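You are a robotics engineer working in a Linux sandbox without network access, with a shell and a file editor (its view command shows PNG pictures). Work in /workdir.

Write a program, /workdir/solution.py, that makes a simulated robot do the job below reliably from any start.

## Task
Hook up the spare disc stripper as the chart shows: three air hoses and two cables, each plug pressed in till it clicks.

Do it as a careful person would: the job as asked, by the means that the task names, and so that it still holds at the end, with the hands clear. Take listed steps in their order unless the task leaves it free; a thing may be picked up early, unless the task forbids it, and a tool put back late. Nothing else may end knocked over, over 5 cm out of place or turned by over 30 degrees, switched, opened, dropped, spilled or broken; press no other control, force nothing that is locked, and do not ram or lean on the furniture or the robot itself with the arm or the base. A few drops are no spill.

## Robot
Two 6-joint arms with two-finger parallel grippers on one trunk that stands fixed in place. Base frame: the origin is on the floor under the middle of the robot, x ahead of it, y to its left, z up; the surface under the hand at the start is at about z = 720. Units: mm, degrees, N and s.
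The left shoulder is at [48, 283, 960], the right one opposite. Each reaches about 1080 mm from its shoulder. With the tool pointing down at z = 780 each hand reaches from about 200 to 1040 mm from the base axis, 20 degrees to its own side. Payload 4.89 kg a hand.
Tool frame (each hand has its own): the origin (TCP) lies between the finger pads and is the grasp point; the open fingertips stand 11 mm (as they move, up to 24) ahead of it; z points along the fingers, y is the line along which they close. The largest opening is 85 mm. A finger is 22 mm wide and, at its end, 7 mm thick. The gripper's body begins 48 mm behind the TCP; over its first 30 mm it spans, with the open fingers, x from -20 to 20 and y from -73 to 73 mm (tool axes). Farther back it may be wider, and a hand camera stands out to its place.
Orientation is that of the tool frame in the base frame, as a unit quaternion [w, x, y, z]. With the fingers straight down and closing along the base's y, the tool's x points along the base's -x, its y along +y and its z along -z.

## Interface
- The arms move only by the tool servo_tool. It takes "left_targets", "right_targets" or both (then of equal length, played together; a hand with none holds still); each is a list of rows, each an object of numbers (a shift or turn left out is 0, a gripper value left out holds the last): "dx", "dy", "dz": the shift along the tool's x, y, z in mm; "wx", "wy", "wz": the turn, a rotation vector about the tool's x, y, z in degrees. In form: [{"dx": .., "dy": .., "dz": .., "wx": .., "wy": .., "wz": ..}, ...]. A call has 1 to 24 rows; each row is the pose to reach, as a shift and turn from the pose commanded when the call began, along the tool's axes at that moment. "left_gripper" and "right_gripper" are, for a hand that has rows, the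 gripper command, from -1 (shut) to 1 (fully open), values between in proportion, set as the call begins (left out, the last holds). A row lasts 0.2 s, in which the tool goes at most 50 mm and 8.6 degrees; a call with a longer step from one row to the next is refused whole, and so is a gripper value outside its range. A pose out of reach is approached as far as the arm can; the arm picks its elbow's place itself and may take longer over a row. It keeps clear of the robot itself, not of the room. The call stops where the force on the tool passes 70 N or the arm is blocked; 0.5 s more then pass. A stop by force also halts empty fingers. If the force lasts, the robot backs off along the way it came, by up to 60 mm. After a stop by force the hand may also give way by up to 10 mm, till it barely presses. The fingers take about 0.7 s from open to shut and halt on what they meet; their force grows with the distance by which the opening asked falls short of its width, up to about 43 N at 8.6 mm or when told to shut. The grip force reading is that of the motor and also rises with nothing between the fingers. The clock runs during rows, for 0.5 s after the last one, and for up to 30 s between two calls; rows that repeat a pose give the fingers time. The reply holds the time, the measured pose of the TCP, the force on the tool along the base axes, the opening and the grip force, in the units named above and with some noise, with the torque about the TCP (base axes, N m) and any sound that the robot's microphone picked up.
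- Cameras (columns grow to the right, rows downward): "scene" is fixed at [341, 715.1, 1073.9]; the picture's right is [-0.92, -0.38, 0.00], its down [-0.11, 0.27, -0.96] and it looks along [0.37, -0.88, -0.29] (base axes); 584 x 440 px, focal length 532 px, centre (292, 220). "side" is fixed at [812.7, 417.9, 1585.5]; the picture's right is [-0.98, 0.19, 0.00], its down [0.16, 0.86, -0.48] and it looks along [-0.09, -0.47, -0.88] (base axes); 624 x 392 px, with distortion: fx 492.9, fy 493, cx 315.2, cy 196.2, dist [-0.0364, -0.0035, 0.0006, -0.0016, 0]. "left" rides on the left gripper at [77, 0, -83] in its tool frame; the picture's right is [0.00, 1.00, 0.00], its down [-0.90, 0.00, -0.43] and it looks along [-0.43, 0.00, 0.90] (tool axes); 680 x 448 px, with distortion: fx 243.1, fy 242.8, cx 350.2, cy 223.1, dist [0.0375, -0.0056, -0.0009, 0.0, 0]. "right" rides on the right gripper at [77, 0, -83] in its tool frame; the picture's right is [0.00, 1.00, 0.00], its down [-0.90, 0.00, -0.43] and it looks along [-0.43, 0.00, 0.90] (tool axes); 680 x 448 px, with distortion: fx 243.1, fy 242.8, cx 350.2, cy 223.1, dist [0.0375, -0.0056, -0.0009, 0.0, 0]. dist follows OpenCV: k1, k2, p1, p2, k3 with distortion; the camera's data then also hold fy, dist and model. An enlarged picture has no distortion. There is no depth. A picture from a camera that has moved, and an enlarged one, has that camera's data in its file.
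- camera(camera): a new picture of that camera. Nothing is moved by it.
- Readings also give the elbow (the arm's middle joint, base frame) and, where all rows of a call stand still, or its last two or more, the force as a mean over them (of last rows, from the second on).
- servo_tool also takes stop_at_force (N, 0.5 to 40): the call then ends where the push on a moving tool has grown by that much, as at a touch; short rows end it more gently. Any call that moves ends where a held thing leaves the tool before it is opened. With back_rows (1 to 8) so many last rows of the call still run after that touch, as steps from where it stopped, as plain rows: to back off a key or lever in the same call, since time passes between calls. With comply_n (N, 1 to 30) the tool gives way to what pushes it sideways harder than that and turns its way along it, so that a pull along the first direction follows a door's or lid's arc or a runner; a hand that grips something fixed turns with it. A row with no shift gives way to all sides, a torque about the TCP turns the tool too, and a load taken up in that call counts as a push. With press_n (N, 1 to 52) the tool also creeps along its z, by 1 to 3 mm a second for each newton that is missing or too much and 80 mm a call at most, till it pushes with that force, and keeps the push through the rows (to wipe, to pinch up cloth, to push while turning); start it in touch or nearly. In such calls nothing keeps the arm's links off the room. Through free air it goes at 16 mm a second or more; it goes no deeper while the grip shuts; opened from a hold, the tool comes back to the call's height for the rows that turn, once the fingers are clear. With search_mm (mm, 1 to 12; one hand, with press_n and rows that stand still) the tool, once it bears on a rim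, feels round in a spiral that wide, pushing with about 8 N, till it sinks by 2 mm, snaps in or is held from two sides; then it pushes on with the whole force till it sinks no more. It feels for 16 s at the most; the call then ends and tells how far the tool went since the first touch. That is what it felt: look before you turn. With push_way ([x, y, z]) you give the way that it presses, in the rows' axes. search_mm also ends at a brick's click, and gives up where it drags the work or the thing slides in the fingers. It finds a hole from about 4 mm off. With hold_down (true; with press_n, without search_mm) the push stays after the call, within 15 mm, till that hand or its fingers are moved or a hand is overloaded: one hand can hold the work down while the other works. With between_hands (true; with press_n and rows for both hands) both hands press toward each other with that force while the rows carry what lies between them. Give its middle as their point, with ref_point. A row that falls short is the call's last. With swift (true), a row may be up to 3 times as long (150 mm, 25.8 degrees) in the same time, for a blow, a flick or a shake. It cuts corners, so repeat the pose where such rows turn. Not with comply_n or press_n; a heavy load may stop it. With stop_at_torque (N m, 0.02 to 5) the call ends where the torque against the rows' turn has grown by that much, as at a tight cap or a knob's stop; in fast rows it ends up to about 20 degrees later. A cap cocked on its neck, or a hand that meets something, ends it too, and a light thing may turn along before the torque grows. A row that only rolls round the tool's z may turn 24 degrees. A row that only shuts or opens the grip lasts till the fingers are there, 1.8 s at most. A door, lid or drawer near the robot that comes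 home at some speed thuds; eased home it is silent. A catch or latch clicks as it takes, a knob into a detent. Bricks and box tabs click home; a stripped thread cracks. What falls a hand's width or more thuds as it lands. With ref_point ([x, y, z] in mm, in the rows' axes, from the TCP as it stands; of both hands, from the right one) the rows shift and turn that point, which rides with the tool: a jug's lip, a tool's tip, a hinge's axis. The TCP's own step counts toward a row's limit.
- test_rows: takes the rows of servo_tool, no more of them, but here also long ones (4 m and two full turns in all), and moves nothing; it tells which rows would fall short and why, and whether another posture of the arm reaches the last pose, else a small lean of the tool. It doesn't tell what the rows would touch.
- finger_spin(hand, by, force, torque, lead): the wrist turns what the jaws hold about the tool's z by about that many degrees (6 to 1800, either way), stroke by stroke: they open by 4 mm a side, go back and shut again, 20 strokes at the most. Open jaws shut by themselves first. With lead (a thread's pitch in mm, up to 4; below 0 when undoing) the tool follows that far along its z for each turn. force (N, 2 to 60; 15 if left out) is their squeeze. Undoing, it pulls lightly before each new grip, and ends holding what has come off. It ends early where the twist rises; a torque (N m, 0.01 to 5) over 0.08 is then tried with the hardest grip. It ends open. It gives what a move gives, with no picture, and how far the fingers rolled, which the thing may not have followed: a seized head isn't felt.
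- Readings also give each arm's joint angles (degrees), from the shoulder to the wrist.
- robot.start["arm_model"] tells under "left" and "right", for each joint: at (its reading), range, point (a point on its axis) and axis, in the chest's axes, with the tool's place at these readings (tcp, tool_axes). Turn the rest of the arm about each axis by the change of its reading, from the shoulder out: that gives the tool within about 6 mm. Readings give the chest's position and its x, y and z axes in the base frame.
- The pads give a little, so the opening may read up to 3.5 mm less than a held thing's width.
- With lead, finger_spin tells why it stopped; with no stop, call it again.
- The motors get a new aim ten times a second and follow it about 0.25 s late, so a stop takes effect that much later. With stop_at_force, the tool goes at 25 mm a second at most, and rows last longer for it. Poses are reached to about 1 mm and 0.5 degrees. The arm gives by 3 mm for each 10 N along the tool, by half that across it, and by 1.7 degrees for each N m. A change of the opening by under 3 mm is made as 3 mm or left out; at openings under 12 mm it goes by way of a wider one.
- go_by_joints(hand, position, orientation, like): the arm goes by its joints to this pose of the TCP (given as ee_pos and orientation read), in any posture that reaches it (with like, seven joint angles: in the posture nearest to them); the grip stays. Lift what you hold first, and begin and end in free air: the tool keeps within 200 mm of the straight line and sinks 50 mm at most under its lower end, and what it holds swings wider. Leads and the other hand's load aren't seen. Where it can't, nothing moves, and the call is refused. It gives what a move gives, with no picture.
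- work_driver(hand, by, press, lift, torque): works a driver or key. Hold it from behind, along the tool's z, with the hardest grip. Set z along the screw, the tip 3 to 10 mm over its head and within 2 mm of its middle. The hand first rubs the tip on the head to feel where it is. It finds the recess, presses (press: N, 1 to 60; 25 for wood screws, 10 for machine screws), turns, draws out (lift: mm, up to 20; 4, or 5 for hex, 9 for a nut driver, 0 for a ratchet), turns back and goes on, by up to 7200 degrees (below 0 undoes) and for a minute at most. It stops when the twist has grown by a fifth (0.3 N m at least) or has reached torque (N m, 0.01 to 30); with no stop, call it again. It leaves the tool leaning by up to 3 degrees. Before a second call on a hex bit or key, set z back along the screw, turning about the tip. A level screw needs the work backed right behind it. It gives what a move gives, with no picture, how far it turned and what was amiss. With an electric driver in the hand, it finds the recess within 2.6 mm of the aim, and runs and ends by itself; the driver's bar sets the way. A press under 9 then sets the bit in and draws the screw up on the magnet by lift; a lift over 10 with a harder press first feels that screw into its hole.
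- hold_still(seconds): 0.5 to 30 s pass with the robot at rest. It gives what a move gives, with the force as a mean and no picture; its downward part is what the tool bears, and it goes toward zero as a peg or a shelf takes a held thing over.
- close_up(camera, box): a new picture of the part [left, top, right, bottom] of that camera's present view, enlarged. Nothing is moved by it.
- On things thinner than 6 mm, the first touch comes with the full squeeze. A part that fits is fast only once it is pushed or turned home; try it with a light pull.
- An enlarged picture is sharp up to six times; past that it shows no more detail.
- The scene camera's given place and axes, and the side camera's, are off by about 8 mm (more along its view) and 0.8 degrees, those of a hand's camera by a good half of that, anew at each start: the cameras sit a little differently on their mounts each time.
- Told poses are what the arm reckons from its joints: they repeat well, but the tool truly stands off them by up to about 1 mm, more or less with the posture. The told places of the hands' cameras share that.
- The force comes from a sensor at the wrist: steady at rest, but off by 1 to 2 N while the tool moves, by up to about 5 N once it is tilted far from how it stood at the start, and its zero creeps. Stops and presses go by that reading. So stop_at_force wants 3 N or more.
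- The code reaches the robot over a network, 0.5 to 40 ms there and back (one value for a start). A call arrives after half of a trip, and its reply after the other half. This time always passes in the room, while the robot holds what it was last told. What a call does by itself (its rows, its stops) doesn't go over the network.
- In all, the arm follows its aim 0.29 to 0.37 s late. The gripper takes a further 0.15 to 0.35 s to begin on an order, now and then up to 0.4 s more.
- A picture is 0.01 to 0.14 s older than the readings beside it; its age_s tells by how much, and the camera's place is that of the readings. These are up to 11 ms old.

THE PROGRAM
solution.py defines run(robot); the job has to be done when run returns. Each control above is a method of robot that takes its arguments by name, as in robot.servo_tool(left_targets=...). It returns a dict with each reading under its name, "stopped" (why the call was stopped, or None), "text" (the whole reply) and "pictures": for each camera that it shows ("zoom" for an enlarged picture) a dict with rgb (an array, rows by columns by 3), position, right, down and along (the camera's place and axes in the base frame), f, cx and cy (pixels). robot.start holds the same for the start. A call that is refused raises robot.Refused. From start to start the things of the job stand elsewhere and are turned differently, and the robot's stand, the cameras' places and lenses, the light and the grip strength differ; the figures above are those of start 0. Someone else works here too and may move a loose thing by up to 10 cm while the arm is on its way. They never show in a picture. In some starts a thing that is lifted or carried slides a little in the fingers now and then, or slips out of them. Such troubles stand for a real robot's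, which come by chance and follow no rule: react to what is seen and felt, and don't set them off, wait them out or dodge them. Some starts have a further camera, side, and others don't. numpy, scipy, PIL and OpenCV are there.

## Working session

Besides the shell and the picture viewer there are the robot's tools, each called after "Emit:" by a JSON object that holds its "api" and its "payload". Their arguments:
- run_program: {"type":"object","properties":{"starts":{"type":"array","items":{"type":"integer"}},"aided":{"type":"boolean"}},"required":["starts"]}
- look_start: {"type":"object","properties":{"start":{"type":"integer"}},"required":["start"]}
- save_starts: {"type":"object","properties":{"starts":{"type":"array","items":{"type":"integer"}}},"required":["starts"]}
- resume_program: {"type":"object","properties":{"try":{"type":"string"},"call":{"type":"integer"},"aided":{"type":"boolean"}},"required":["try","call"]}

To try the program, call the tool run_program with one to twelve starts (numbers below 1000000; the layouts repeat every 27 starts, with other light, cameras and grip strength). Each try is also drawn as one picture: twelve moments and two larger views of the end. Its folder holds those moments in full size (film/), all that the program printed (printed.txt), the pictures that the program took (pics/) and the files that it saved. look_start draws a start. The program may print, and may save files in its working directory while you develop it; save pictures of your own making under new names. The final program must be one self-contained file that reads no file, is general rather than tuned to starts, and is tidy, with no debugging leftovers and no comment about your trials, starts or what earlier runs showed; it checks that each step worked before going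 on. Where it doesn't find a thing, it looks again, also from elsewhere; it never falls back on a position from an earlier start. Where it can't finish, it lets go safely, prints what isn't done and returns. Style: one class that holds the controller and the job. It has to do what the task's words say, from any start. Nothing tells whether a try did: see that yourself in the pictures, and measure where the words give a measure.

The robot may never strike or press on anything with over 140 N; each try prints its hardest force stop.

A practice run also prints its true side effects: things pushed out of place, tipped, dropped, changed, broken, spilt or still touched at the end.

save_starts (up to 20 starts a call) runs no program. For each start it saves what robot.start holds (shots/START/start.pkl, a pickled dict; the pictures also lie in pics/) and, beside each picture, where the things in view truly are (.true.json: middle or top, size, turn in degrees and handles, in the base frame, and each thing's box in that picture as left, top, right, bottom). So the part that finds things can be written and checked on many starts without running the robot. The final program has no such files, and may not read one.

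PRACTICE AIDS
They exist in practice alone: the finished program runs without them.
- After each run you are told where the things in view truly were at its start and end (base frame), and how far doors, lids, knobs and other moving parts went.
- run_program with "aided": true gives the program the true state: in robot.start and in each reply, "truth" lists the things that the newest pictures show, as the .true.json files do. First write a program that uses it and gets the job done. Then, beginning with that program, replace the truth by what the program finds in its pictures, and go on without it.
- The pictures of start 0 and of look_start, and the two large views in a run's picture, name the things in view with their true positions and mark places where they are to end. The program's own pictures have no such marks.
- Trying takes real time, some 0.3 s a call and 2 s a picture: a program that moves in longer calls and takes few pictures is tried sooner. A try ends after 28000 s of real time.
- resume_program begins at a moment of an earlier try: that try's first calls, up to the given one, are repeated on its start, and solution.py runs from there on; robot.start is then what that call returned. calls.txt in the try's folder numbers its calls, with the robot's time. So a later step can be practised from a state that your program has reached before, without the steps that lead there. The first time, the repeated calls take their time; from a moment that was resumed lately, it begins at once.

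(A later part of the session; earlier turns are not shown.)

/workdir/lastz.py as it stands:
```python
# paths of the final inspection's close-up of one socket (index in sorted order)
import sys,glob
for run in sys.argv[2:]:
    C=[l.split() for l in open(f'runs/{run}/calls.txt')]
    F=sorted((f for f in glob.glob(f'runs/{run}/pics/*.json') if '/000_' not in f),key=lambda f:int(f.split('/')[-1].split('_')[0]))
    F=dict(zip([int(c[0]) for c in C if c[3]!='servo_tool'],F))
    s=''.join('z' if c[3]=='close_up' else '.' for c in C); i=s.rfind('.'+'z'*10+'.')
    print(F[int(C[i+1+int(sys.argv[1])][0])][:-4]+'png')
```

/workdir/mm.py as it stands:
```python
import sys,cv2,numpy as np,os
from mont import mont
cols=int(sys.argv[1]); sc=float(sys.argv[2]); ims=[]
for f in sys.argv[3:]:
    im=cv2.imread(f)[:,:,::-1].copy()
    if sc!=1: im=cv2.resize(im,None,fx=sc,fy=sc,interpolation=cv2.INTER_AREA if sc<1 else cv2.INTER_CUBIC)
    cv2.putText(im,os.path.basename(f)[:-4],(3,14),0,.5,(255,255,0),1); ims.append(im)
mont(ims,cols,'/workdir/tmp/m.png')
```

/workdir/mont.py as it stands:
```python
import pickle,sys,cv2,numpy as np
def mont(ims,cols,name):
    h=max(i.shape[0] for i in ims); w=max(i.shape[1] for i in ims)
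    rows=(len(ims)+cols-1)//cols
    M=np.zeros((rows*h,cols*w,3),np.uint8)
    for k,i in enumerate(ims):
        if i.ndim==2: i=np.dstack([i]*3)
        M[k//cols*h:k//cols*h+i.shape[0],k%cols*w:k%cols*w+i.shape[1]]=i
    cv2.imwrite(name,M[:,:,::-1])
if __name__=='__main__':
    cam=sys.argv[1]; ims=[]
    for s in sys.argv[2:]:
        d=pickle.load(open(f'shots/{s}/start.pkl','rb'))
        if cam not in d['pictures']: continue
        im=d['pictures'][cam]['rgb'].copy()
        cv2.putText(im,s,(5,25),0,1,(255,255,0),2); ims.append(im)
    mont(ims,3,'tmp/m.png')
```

Emit:
{"api": "run_program", "payload": {"starts": [390492,838377,715163,247495,682773,25352,64804,95143,880028,72510,636264,768531]}}

```text
start 390492: the program ran to its end; ended at 629 s after 364 calls; force stops 0; side effects: none; picture: runs/088_start390492/film.png
truly, at the start (base frame, mm): blue hose middle [569.0, -53.0, 723.0]; blue hose plug middle [577.0, 117.0, 728.0], turned -3.0 degrees; blue hose plug middle [562.0, -222.0, 728.0], turned 178.0 degrees; red hose middle [828.0, -138.0, 723.0]; red hose plug middle [850.0, 46.0, 728.0], turned 173.0 degrees; red hose plug middle [805.0, -321.0, 728.0], turned -8.0 degrees; green hose middle [821.0, 38.0, 723.0]; green hose plug middle [866.0, 218.0, 728.0], turned 166.0 degrees; green hose plug middle [775.0, -141.0, 728.0], turned 167.0 degrees; grey cable middle [865.0, -43.0, 723.0]; grey cable plug middle [875.0, 152.0, 728.0], turned 179.0 degrees; grey cable plug middle [855.0, -238.0, 728.0], turned -178.0 degrees; yellow cable middle [924.0, -55.0, 723.0]; yellow cable plug middle [919.0, 100.0, 728.0], turned -176.0 degrees; yellow cable plug middle [930.0, -209.0, 728.0], turned -7.0 degrees
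truly, at the end (base frame, mm): blue hose middle [684.0, 124.0, 779.0]; blue hose plug middle [698.0, 124.0, 763.0], turned 4.0 degrees; red hose middle [743.0, -9.0, 785.0]; red hose plug middle [698.0, 82.0, 763.0], turned -48.0 degrees; red hose plug middle [698.0, -82.0, 765.0], turned -177.0 degrees; green hose middle [743.0, -48.0, 793.0]; green hose plug middle [698.0, 40.0, 763.0], turned 28.0 degrees; green hose plug middle [698.0, -128.0, 765.0], turned 162.0 degrees; grey cable middle [718.0, -106.0, 855.0]; grey cable plug middle [698.0, -4.0, 763.0], turned 14.0 degrees; grey cable plug middle [698.0, -202.0, 761.0], turned -177.0 degrees; yellow cable middle [713.0, -277.0, 860.0]; yellow cable plug middle [698.0, -248.0, 761.0], turned -3.0 degrees; yellow cable plug middle [698.0, -315.0, 790.0], turned -170.0 degrees
All ten plugs are home.

start 838377: the program ran to its end; ended at 689 s after 381 calls; force stops 0; side effects: none; picture: runs/088_start838377/film.png
truly, at the start (base frame, mm): blue hose middle [590.0, 83.0, 723.0]; blue hose plug middle [598.0, 253.0, 728.0], turned -3.0 degrees; blue hose plug middle [580.0, -87.0, 728.0], turned 177.0 degrees; red hose middle [821.0, -77.0, 723.0]; red hose plug middle [800.0, 107.0, 728.0], turned 5.0 degrees; red hose plug middle [839.0, -260.0, 728.0], turned -175.0 degrees; green hose middle [881.0, 7.0, 727.0]; green hose plug middle [896.0, 172.0, 728.0], turned 164.0 degrees; green hose plug middle [968.0, -23.0, 728.0], turned 137.0 degrees; grey cable middle [827.0, -146.0, 728.0]; grey cable plug middle [880.0, 42.0, 728.0], turned 163.0 degrees; grey cable plug middle [800.0, -339.0, 728.0], turned -6.0 degrees; yellow cable middle [927.0, -6.0, 723.0]; yellow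 cable plug middle [944.0, 148.0, 728.0], turned 176.0 degrees; yellow cable plug middle [909.0, -160.0, 728.0], turned -166.0 degrees
truly, at the end (base frame, mm): blue hose middle [732.0, 167.0, 785.0]; blue hose plug middle [698.0, 124.0, 763.0], turned 15.0 degrees; blue hose plug middle [676.0, 200.0, 757.0], turned 164.0 degrees; red hose middle [750.0, -15.0, 803.0]; red hose plug middle [698.0, 82.0, 763.0], turned -3.0 degrees; red hose plug middle [698.0, -82.0, 765.0], turned 177.0 degrees; green hose middle [702.0, -41.0, 804.0]; green hose plug middle [698.0, 40.0, 763.0], turned 166.0 degrees; green hose plug middle [698.0, -128.0, 765.0], turned -44.0 degrees; grey cable middle [746.0, -105.0, 818.0]; grey cable plug middle [698.0, -4.0, 763.0], turned -78.0 degrees; grey cable plug middle [698.0, -202.0, 761.0], turned -76.0 degrees; yellow cable middle [699.0, -279.0, 863.0]; yellow cable plug middle [698.0, -248.0, 761.0], turned 1.0 degrees; yellow cable plug middle [698.0, -315.0, 790.0], turned -75.0 degrees
All ten plugs are home.

start 715163: the program ran to its end; ended at 712 s after 407 calls; force stops 0; side effects: none; picture: runs/088_start715163/film.png
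truly, at the start (base frame, mm): blue hose middle [584.0, 38.0, 723.0]; blue hose plug middle [578.0, 208.0, 728.0], turned 2.0 degrees; blue hose plug middle [591.0, -132.0, 728.0], turned -178.0 degrees; red hose middle [781.0, 8.0, 723.0]; red hose plug middle [780.0, 194.0, 728.0], turned -178.0 degrees; red hose plug middle [779.0, -177.0, 728.0], turned 0.0 degrees; green hose middle [876.0, 23.0, 723.0]; green hose plug middle [847.0, 202.0, 728.0], turned -176.0 degrees; green hose plug middle [961.0, -140.0, 728.0], turned 37.0 degrees; grey cable middle [857.0, -43.0, 726.0]; grey cable plug middle [884.0, 150.0, 728.0], turned 175.0 degrees; grey cable plug middle [839.0, -238.0, 728.0], turned -4.0 degrees; yellow cable middle [916.0, 105.0, 723.0]; yellow cable plug middle [902.0, 259.0, 728.0], turned -172.0 degrees; yellow cable plug middle [931.0, -50.0, 728.0], turned -8.0 degrees
truly, at the end (base frame, mm): blue hose middle [666.0, 193.0, 772.0]; blue hose plug middle [698.0, 174.0, 763.0], turned 5.0 degrees; blue hose plug middle [676.0, 250.0, 757.0], turned 169.0 degrees; red hose middle [732.0, 34.0, 776.0]; red hose plug middle [698.0, 132.0, 763.0], turned -75.0 degrees; red hose plug middle [698.0, -32.0, 765.0], turned -165.0 degrees; green hose middle [750.0, -4.0, 792.0]; green hose plug middle [698.0, 90.0, 763.0], turned -18.0 degrees; green hose plug middle [698.0, -78.0, 765.0], turned -165.0 degrees; grey cable middle [743.0, -45.0, 814.0]; grey cable plug middle [698.0, 46.0, 763.0], turned -48.0 degrees; grey cable plug middle [698.0, -152.0, 761.0], turned -89.0 degrees; yellow cable middle [713.0, -230.0, 861.0]; yellow cable plug middle [698.0, -198.0, 761.0], turned -66.0 degrees; yellow cable plug middle [698.0, -265.0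, 790.0], turned 179.0 degrees
All ten plugs are home.

start 247495: the program ran to its end; ended at 853 s after 462 calls; force stops 0; side effects: none; picture: runs/088_start247495/film.png
truly, at the start (base frame, mm): blue hose middle [569.0, 41.0, 723.0]; blue hose plug middle [564.0, 210.0, 728.0], turned 1.0 degrees; blue hose plug middle [572.0, -129.0, 728.0], turned -178.0 degrees; red hose middle [794.0, 19.0, 723.0]; red hose plug middle [775.0, 205.0, 728.0], turned -64.0 degrees; red hose plug middle [803.0, -166.0, 728.0], turned -35.0 degrees; green hose middle [886.0, -80.0, 723.0]; green hose plug middle [843.0, 101.0, 728.0], turned -50.0 degrees; green hose plug middle [920.0, -263.0, 728.0], turned -20.0 degrees; grey cable middle [841.0, -108.0, 727.0]; grey cable plug middle [903.0, -217.0, 728.0], turned -1.0 degrees; grey cable plug middle [774.0, -206.0, 728.0], turned 3.0 degrees; yellow cable middle [884.0, 39.0, 723.0]; yellow cable plug middle [865.0, 193.0, 728.0], turned -169.0 degrees; yellow cable plug middle [913.0, -113.0, 728.0], turned -51.0 degrees
truly, at the end (base frame, mm): blue hose middle [711.0, 150.0, 777.0]; blue hose plug middle [698.0, 124.0, 763.0], turned 1.0 degrees; blue hose plug middle [676.0, 200.0, 757.0], turned 105.0 degrees; red hose middle [685.0, -17.0, 776.0]; red hose plug middle [698.0, 82.0, 763.0], turned -23.0 degrees; red hose plug middle [698.0, -82.0, 765.0], turned 105.0 degrees; green hose middle [729.0, -40.0, 775.0]; green hose plug middle [698.0, 40.0, 763.0], turned -2.0 degrees; green hose plug middle [698.0, -128.0, 765.0], turned -164.0 degrees; grey cable middle [707.0, -104.0, 859.0]; grey cable plug middle [698.0, -202.0, 761.0], turned 110.0 degrees; grey cable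 plug middle [698.0, -4.0, 763.0], turned 136.0 degrees; yellow cable middle [710.0, -278.0, 861.0]; yellow cable plug middle [698.0, -315.0, 790.0], turned 53.0 degrees; yellow cable plug middle [698.0, -248.0, 761.0], turned 178.0 degrees
All ten plugs are home.

start 682773: the program ran to its end; ended at 558 s after 338 calls; force stops 0; side effects: none; picture: runs/088_start682773/film.png
truly, at the start (base frame, mm): blue hose middle [571.0, -34.0, 723.0]; blue hose plug middle [586.0, 135.0, 728.0], turned -5.0 degrees; blue hose plug middle [556.0, -204.0, 728.0], turned 175.0 degrees; red hose middle [792.0, -185.0, 723.0]; red hose plug middle [782.0, -1.0, 728.0], turned -177.0 degrees; red hose plug middle [802.0, -370.0, 728.0], turned 2.0 degrees; green hose middle [836.0, -118.0, 723.0]; green hose plug middle [838.0, 67.0, 728.0], turned 180.0 degrees; green hose plug middle [833.0, -303.0, 728.0], turned -180.0 degrees; grey cable middle [872.0, -58.0, 723.0]; grey cable plug middle [877.0, 137.0, 728.0], turned -180.0 degrees; grey cable plug middle [866.0, -253.0, 728.0], turned -176.0 degrees; yellow cable middle [939.0, -100.0, 723.0]; yellow cable plug middle [948.0, 55.0, 728.0], turned 179.0 degrees; yellow cable plug middle [931.0, -255.0, 728.0], turned -12.0 degrees
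truly, at the end (base frame, mm): blue hose middle [665.0, 93.0, 771.0]; blue hose plug middle [698.0, 74.0, 763.0], turned 1.0 degrees; blue hose plug middle [676.0, 150.0, 757.0], turned 166.0 degrees; red hose middle [743.0, -60.0, 789.0]; red hose plug middle [698.0, 32.0, 763.0], turned -44.0 degrees; red hose plug middle [698.0, -132.0, 765.0], turned 178.0 degrees; green hose middle [747.0, -104.0, 797.0]; green hose plug middle [698.0, -10.0, 763.0], turned 17.0 degrees; green hose plug middle [697.0, -178.0, 765.0], turned -165.0 degrees; grey cable middle [720.0, -156.0, 854.0]; grey cable plug middle [698.0, -54.0, 763.0], turned 32.0 degrees; grey cable plug middle [698.0, -252.0, 761.0], turned 172.0 degrees; yellow cable middle [716.0, -329.0, 859.0]; yellow cable plug middle [698.0, -298.0, 761.0], turned -53.0 degrees; yellow cable plug middle [697.0, -365.0, 790.0], turned -171.0 degrees
All ten plugs are home.

start 25352: the program ran to its end; ended at 650 s after 366 calls; force stops 0; side effects: none; picture: runs/088_start25352/film.png
truly, at the start (base frame, mm): blue hose middle [574.0, -67.0, 723.0]; blue hose plug middle [583.0, 102.0, 728.0], turned -4.0 degrees; blue hose plug middle [564.0, -237.0, 728.0], turned 177.0 degrees; red hose middle [792.0, -34.0, 723.0]; red hose plug middle [800.0, 151.0, 728.0], turned -4.0 degrees; red hose plug middle [780.0, -219.0, 728.0], turned 177.0 degrees; green hose middle [822.0, 40.0, 723.0]; green hose plug middle [815.0, 225.0, 728.0], turned -177.0 degrees; green hose plug middle [828.0, -145.0, 728.0], turned -177.0 degrees; grey cable middle [823.0, -226.0, 723.0]; grey cable plug middle [813.0, -31.0, 728.0], turned -175.0 degrees; grey cable plug middle [832.0, -421.0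, 728.0], turned -173.0 degrees; yellow cable middle [922.0, -90.0, 723.0]; yellow cable plug middle [935.0, 64.0, 728.0], turned 177.0 degrees; yellow cable plug middle [909.0, -245.0, 728.0], turned -14.0 degrees
truly, at the end (base frame, mm): blue hose middle [733.0, 115.0, 764.0]; blue hose plug middle [698.0, 74.0, 763.0], turned 12.0 degrees; blue hose plug middle [676.0, 150.0, 757.0], turned 169.0 degrees; red hose middle [700.0, -75.0, 785.0]; red hose plug middle [698.0, 32.0, 763.0], turned 4.0 degrees; red hose plug middle [698.0, -132.0, 765.0], turned 48.0 degrees; green hose middle [737.0, -101.0, 786.0]; green hose plug middle [698.0, -10.0, 763.0], turned -14.0 degrees; green hose plug middle [698.0, -178.0, 765.0], turned 160.0 degrees; grey cable middle [717.0, -153.0, 855.0]; grey cable plug middle [698.0, -54.0, 763.0], turned 38.0 degrees; grey cable plug middle [698.0, -252.0, 761.0], turned -173.0 degrees; yellow cable middle [724.0, -331.0, 855.0]; yellow cable plug middle [698.0, -298.0, 761.0], turned -27.0 degrees; yellow cable plug middle [698.0, -365.0, 790.0], turned 179.0 degrees
All ten plugs are home.

start 64804: the program ran to its end; ended at 659 s after 385 calls; force stops 0; side effects: none; picture: runs/088_start64804/film.png
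truly, at the start (base frame, mm): blue hose middle [587.0, 29.0, 723.0]; blue hose plug middle [581.0, 198.0, 728.0], turned 2.0 degrees; blue hose plug middle [593.0, -141.0, 728.0], turned -178.0 degrees; red hose middle [805.0, -88.0, 723.0]; red hose plug middle [776.0, 95.0, 728.0], turned -172.0 degrees; red hose plug middle [838.0, -270.0, 728.0], turned 9.0 degrees; green hose middle [807.0, 34.0, 724.0]; green hose plug middle [825.0, 217.0, 728.0], turned 173.0 degrees; green hose plug middle [778.0, -147.0, 728.0], turned -26.0 degrees; grey cable middle [884.0, -88.0, 723.0]; grey cable plug middle [872.0, 106.0, 728.0], turned -175.0 degrees; grey cable plug middle [896.0, -283.0, 728.0], turned -171.0 degrees; yellow cable middle [913.0, -18.0, 723.0]; yellow cable plug middle [909.0, 137.0, 728.0], turned -176.0 degrees; yellow cable plug middle [917.0, -173.0, 728.0], turned -8.0 degrees
truly, at the end (base frame, mm): blue hose middle [734.0, 163.0, 785.0]; blue hose plug middle [698.0, 124.0, 763.0], turned 1.0 degrees; blue hose plug middle [676.0, 200.0, 757.0], turned 168.0 degrees; red hose middle [733.0, 18.0, 772.0]; red hose plug middle [698.0, 82.0, 763.0], turned -60.0 degrees; red hose plug middle [698.0, -82.0, 765.0], turned -174.0 degrees; green hose middle [733.0, -50.0, 794.0]; green hose plug middle [698.0, -128.0, 765.0], turned 165.0 degrees; green hose plug middle [698.0, 40.0, 763.0], turned 80.0 degrees; grey cable middle [718.0, -106.0, 855.0]; grey cable plug middle [698.0, -4.0, 763.0], turned 17.0 degrees; grey cable plug middle [698.0, -202.0, 761.0], turned -178.0 degrees; yellow cable middle [714.0, -279.0, 859.0]; yellow cable plug middle [698.0, -248.0, 761.0], turned -91.0 degrees; yellow cable plug middle [698.0,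 -315.0, 790.0], turned -174.0 degrees
All ten plugs are home.

start 95143: the program ran to its end; ended at 591 s after 350 calls; force stops 0; side effects: none; picture: runs/088_start95143/film.png
truly, at the start (base frame, mm): blue hose middle [580.0, -67.0, 723.0]; blue hose plug middle [579.0, 103.0, 728.0], turned 0.0 degrees; blue hose plug middle [581.0, -237.0, 728.0], turned -179.0 degrees; red hose middle [789.0, -6.0, 723.0]; red hose plug middle [791.0, 179.0, 728.0], turned 180.0 degrees; red hose plug middle [787.0, -191.0, 728.0], turned -2.0 degrees; green hose middle [829.0, 123.0, 723.0]; green hose plug middle [822.0, 308.0, 728.0], turned -177.0 degrees; green hose plug middle [835.0, -61.0, 728.0], turned -177.0 degrees; grey cable middle [852.0, -21.0, 723.0]; grey cable plug middle [863.0, 174.0, 728.0], turned 178.0 degrees; grey cable plug middle [839.0, -215.0, 728.0], turned -179.0 degrees; yellow cable middle [918.0, 29.0, 723.0]; yellow cable plug middle [908.0, 184.0, 728.0], turned -174.0 degrees; yellow cable plug middle [928.0, -125.0, 728.0], turned -5.0 degrees
truly, at the end (base frame, mm): blue hose middle [732.0, 216.0, 784.0]; blue hose plug middle [698.0, 174.0, 763.0], turned 3.0 degrees; blue hose plug middle [676.0, 250.0, 757.0], turned 158.0 degrees; red hose middle [735.0, 38.0, 774.0]; red hose plug middle [698.0, 132.0, 763.0], turned 0.0 degrees; red hose plug middle [698.0, -32.0, 765.0], turned 161.0 degrees; green hose middle [734.0, 5.0, 791.0]; green hose plug middle [698.0, 90.0, 763.0], turned -2.0 degrees; green hose plug middle [698.0, -78.0, 765.0], turned 132.0 degrees; grey cable middle [715.0, -63.0, 855.0]; grey cable plug middle [698.0, 46.0, 763.0], turned -1.0 degrees; grey cable plug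 middle [698.0, -152.0, 761.0], turned 163.0 degrees; yellow cable middle [719.0, -229.0, 857.0]; yellow cable plug middle [698.0, -198.0, 761.0], turned -96.0 degrees; yellow cable plug middle [698.0, -265.0, 790.0], turned -166.0 degrees
All ten plugs are home.

start 880028: the program ran to its end; ended at 752 s after 444 calls; force stops 0; side effects: none; picture: runs/088_start880028/film.png
truly, at the start (base frame, mm): blue hose middle [585.0, 60.0, 723.0]; blue hose plug middle [573.0, 229.0, 728.0], turned 3.0 degrees; blue hose plug middle [595.0, -110.0, 728.0], turned -176.0 degrees; red hose middle [814.0, -99.0, 723.0]; red hose plug middle [780.0, 84.0, 728.0], turned 17.0 degrees; red hose plug middle [827.0, -283.0, 728.0], turned -176.0 degrees; green hose middle [822.0, 59.0, 723.0]; green hose plug middle [788.0, 241.0, 728.0], turned -169.0 degrees; green hose plug middle [854.0, -123.0, 728.0], turned -165.0 degrees; grey cable middle [882.0, -85.0, 723.0]; grey cable plug middle [883.0, 110.0, 728.0], turned -178.0 degrees; grey cable plug middle [881.0, -280.0, 728.0], turned -176.0 degrees; yellow cable middle [927.0, 92.0, 723.0]; yellow cable plug middle [946.0, 246.0, 728.0], turned 175.0 degrees; yellow cable plug middle [909.0, -62.0, 728.0], turned -16.0 degrees
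truly, at the end (base frame, mm): blue hose middle [723.0, 220.0, 768.0]; blue hose plug middle [698.0, 174.0, 763.0], turned 4.0 degrees; blue hose plug middle [676.0, 250.0, 757.0], turned 140.0 degrees; red hose middle [737.0, 28.0, 789.0]; red hose plug middle [698.0, 132.0, 763.0], turned -35.0 degrees; red hose plug middle [698.0, -32.0, 765.0], turned 180.0 degrees; green hose middle [747.0, 1.0, 792.0]; green hose plug middle [698.0, 90.0, 763.0], turned -11.0 degrees; green hose plug middle [698.0, -78.0, 765.0], turned -164.0 degrees; grey cable middle [717.0, -57.0, 855.0]; grey cable plug middle [698.0, 46.0, 763.0], turned 16.0 degrees; grey cable plug middle [698.0, -152.0, 761.0], turned 178.0 degrees; yellow cable middle [719.0, -230.0, 857.0]; yellow cable plug middle [698.0, -198.0, 761.0], turned -92.0 degrees; yellow cable plug middle [698.0, -265.0, 790.0], turned -175.0 degrees
All ten plugs are home.

start 72510: the program ran to its end; ended at 588 s after 355 calls; force stops 0; side effects: none; picture: runs/088_start72510/film.png
truly, at the start (base frame, mm): blue hose middle [569.0, 37.0, 723.0]; blue hose plug middle [563.0, 207.0, 728.0], turned 1.0 degrees; blue hose plug middle [574.0, -133.0, 728.0], turned -178.0 degrees; red hose middle [825.0, -81.0, 723.0]; red hose plug middle [851.0, 102.0, 728.0], turned -16.0 degrees; red hose plug middle [798.0, -264.0, 728.0], turned 172.0 degrees; green hose middle [847.0, 39.0, 723.0]; green hose plug middle [850.0, 224.0, 728.0], turned 180.0 degrees; green hose plug middle [844.0, -146.0, 728.0], turned -179.0 degrees; grey cable middle [864.0, -80.0, 723.0]; grey cable plug middle [890.0, 113.0, 728.0], turned 174.0 degrees; grey cable plug middle [837.0, -273.0, 728.0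], turned 176.0 degrees; yellow cable middle [931.0, -66.0, 723.0]; yellow cable plug middle [928.0, 89.0, 728.0], turned -177.0 degrees; yellow cable plug middle [934.0, -221.0, 728.0], turned -8.0 degrees
truly, at the end (base frame, mm): blue hose middle [666.0, 193.0, 772.0]; blue hose plug middle [698.0, 174.0, 763.0], turned 0.0 degrees; blue hose plug middle [676.0, 250.0, 757.0], turned 171.0 degrees; red hose middle [737.0, 31.0, 788.0]; red hose plug middle [698.0, 132.0, 763.0], turned -16.0 degrees; red hose plug middle [698.0, -32.0, 765.0], turned 165.0 degrees; green hose middle [749.0, 0.0, 797.0]; green hose plug middle [698.0, 90.0, 763.0], turned 2.0 degrees; green hose plug middle [698.0, -78.0, 765.0], turned -165.0 degrees; grey cable middle [718.0, -57.0, 855.0]; grey cable plug middle [698.0, 46.0, 763.0], turned 17.0 degrees; grey cable plug middle [698.0, -152.0, 761.0], turned -179.0 degrees; yellow cable middle [718.0, -228.0, 858.0]; yellow cable plug middle [698.0, -198.0, 761.0], turned -25.0 degrees; yellow cable plug middle [698.0, -265.0, 790.0], turned -174.0 degrees
All ten plugs are home.

start 636264: the program ran to its end; ended at 726 s after 427 calls; force stops 0; side effects: none; picture: runs/088_start636264/film.png
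truly, at the start (base frame, mm): blue hose middle [592.0, 68.0, 723.0]; blue hose plug middle [602.0, 238.0, 728.0], turned -4.0 degrees; blue hose plug middle [581.0, -102.0, 728.0], turned 177.0 degrees; red hose middle [791.0, 99.0, 723.0]; red hose plug middle [783.0, 284.0, 728.0], turned -177.0 degrees; red hose plug middle [799.0, -86.0, 728.0], turned -23.0 degrees; green hose middle [826.0, 194.0, 723.0]; green hose plug middle [869.0, 374.0, 728.0], turned 167.0 degrees; green hose plug middle [785.0, 14.0, 728.0], turned -24.0 degrees; grey cable middle [917.0, 30.0, 726.0]; grey cable plug middle [991.0, 209.0, 728.0], turned 155.0 degrees; grey cable plug middle [881.0, -161.0, 728.0], turned -8.0 degrees; yellow cable middle [923.0, 135.0, 724.0]; yellow cable plug middle [902.0, 288.0, 728.0], turned -173.0 degrees; yellow cable plug middle [961.0, -15.0, 728.0], turned 15.0 degrees
truly, at the end (base frame, mm): blue hose middle [711.0, 220.0, 791.0]; blue hose plug middle [698.0, 223.0, 763.0], turned 16.0 degrees; blue hose plug middle [676.0, 299.0, 757.0], turned -176.0 degrees; red hose middle [724.0, 123.0, 769.0]; red hose plug middle [698.0, 182.0, 763.0], turned -4.0 degrees; red hose plug middle [698.0, 18.0, 765.0], turned -179.0 degrees; green hose middle [696.0, 95.0, 779.0]; green hose plug middle [698.0, -28.0, 765.0], turned 129.0 degrees; green hose plug middle [698.0, 140.0, 763.0], turned 76.0 degrees; grey cable middle [719.0, -8.0, 854.0]; grey cable plug middle [698.0, 96.0, 763.0], turned -15.0 degrees; grey cable plug middle [698.0, -102.0, 761.0], turned -165.0 degrees; yellow cable middle [713.0, -180.0, 860.0]; yellow cable plug middle [698.0, -148.0, 761.0], turned -61.0 degrees; yellow cable plug middle [698.0, -215.0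, 790.0], turned 179.0 degrees
All ten plugs are home.

start 768531: the program ran to its end; ended at 608 s after 366 calls; force stops 0; side effects: none; picture: runs/088_start768531/film.png
truly, at the start (base frame, mm): blue hose middle [575.0, 120.0, 723.0]; blue hose plug middle [549.0, 288.0, 728.0], turned 8.0 degrees; blue hose plug middle [601.0, -48.0, 728.0], turned -171.0 degrees; red hose middle [790.0, -10.0, 723.0]; red hose plug middle [785.0, 175.0, 728.0], turned -178.0 degrees; red hose plug middle [796.0, -195.0, 728.0], turned 0.0 degrees; green hose middle [851.0, 56.0, 723.0]; green hose plug middle [863.0, 237.0, 728.0], turned -179.0 degrees; green hose plug middle [852.0, -127.0, 728.0], turned 180.0 degrees; grey cable middle [900.0, -75.0, 728.0]; grey cable plug middle [904.0, 120.0, 728.0], turned -175.0 degrees; grey cable plug middle [867.0, -267.0, 728.0], turned -19.0 degrees; yellow cable middle [940.0, 12.0, 723.0]; yellow cable plug middle [963.0, 165.0, 728.0], turned 174.0 degrees; yellow cable plug middle [916.0, -141.0, 728.0], turned -61.0 degrees
truly, at the end (base frame, mm): blue hose middle [667.0, 194.0, 772.0]; blue hose plug middle [698.0, 174.0, 763.0], turned 4.0 degrees; blue hose plug middle [676.0, 250.0, 757.0], turned -173.0 degrees; red hose middle [745.0, 45.0, 786.0]; red hose plug middle [698.0, 132.0, 763.0], turned -2.0 degrees; red hose plug middle [698.0, -32.0, 765.0], turned 180.0 degrees; green hose middle [748.0, -1.0, 795.0]; green hose plug middle [698.0, 90.0, 763.0], turned 8.0 degrees; green hose plug middle [698.0, -78.0, 765.0], turned -163.0 degrees; grey cable middle [722.0, -49.0, 850.0]; grey cable plug middle [698.0, 46.0, 763.0], turned -106.0 degrees; grey cable plug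 middle [698.0, -152.0, 761.0], turned -75.0 degrees; yellow cable middle [713.0, -228.0, 860.0]; yellow cable plug middle [698.0, -198.0, 761.0], turned 13.0 degrees; yellow cable plug middle [698.0, -265.0, 790.0], turned 171.0 degrees
All ten plugs are home.
```

```bash
cd /workdir && cmp solution.py final_086.py && echo same && python3 mm.py 1 0.7 $(python3 lastz.py 1 088_start390492); ls -d */088_start390492* 088_start390492* 2>/dev/null; grep -nE "open\(|imwrite|truth|pickle|dev\.cfg|^class " solution.py
```

```text
same
runs/088_start390492
766:class Hookup:
```

View /workdir/tmp/m.png

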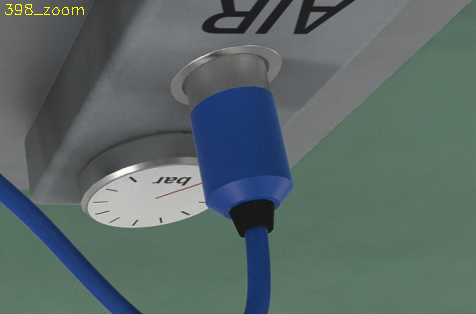

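```bash
cd /workdir && cat lastz.py; cat runs/088_start390492/printed.txt; ls runs/088_start390492; ls runs/088_start390492/pics | grep png | tail -20; grep -i -c click runs/088_start390492/calls.txt
```

```text
# paths of the final inspection's close-up of one socket (index in sorted order)
import sys,glob
for run in sys.argv[2:]:
    C=[l.split() for l in open(f'runs/{run}/calls.txt')]
    F=sorted((f for f in glob.glob(f'runs/{run}/pics/*.json') if '/000_' not in f),key=lambda f:int(f.split('/')[-1].split('_')[0]))
    F=dict(zip([int(c[0]) for c in C if c[3]!='servo_tool'],F))
    s=''.join('z' if c[3]=='close_up' else '.' for c in C); i=s.rfind('.'+'z'*10+'.')
    print(F[int(C[i+1+int(sys.argv[1])][0])][:-4]+'png')
All ten plugs are home.
calls.txt
film
film.png
pics
printed.txt
solution.py
353_zoom.png
356_zoom.png
368_left.png
369_right.png
370_zoom.png
371_zoom.png
374_zoom.png
377_zoom.png
382_zoom.png
385_zoom.png
397_zoom.png
398_zoom.png
399_zoom.png
400_zoom.png
401_zoom.png
402_zoom.png
403_zoom.png
404_zoom.png
405_zoom.png
406_zoom.png
0
```

```bash
cd /workdir && O=$(ls runs | grep '^088_' | grep -v 390492 | head -3) && echo $O && python3 mm.py 2 0.7 $(python3 lastz.py 1 088_start390492 $O)
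```

```text
088_start247495 088_start25352 088_start636264
```

View /workdir/tmp/m.png

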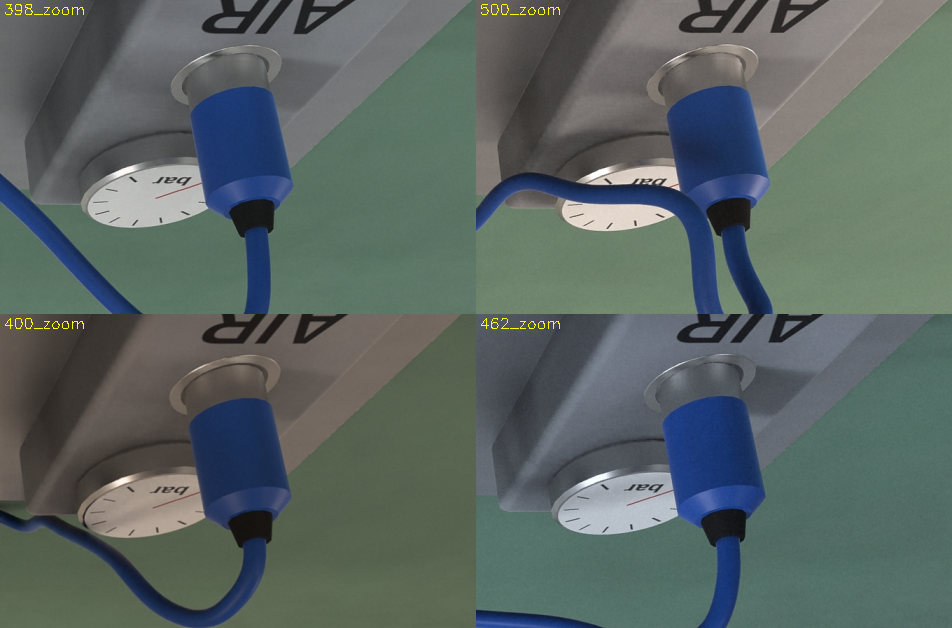

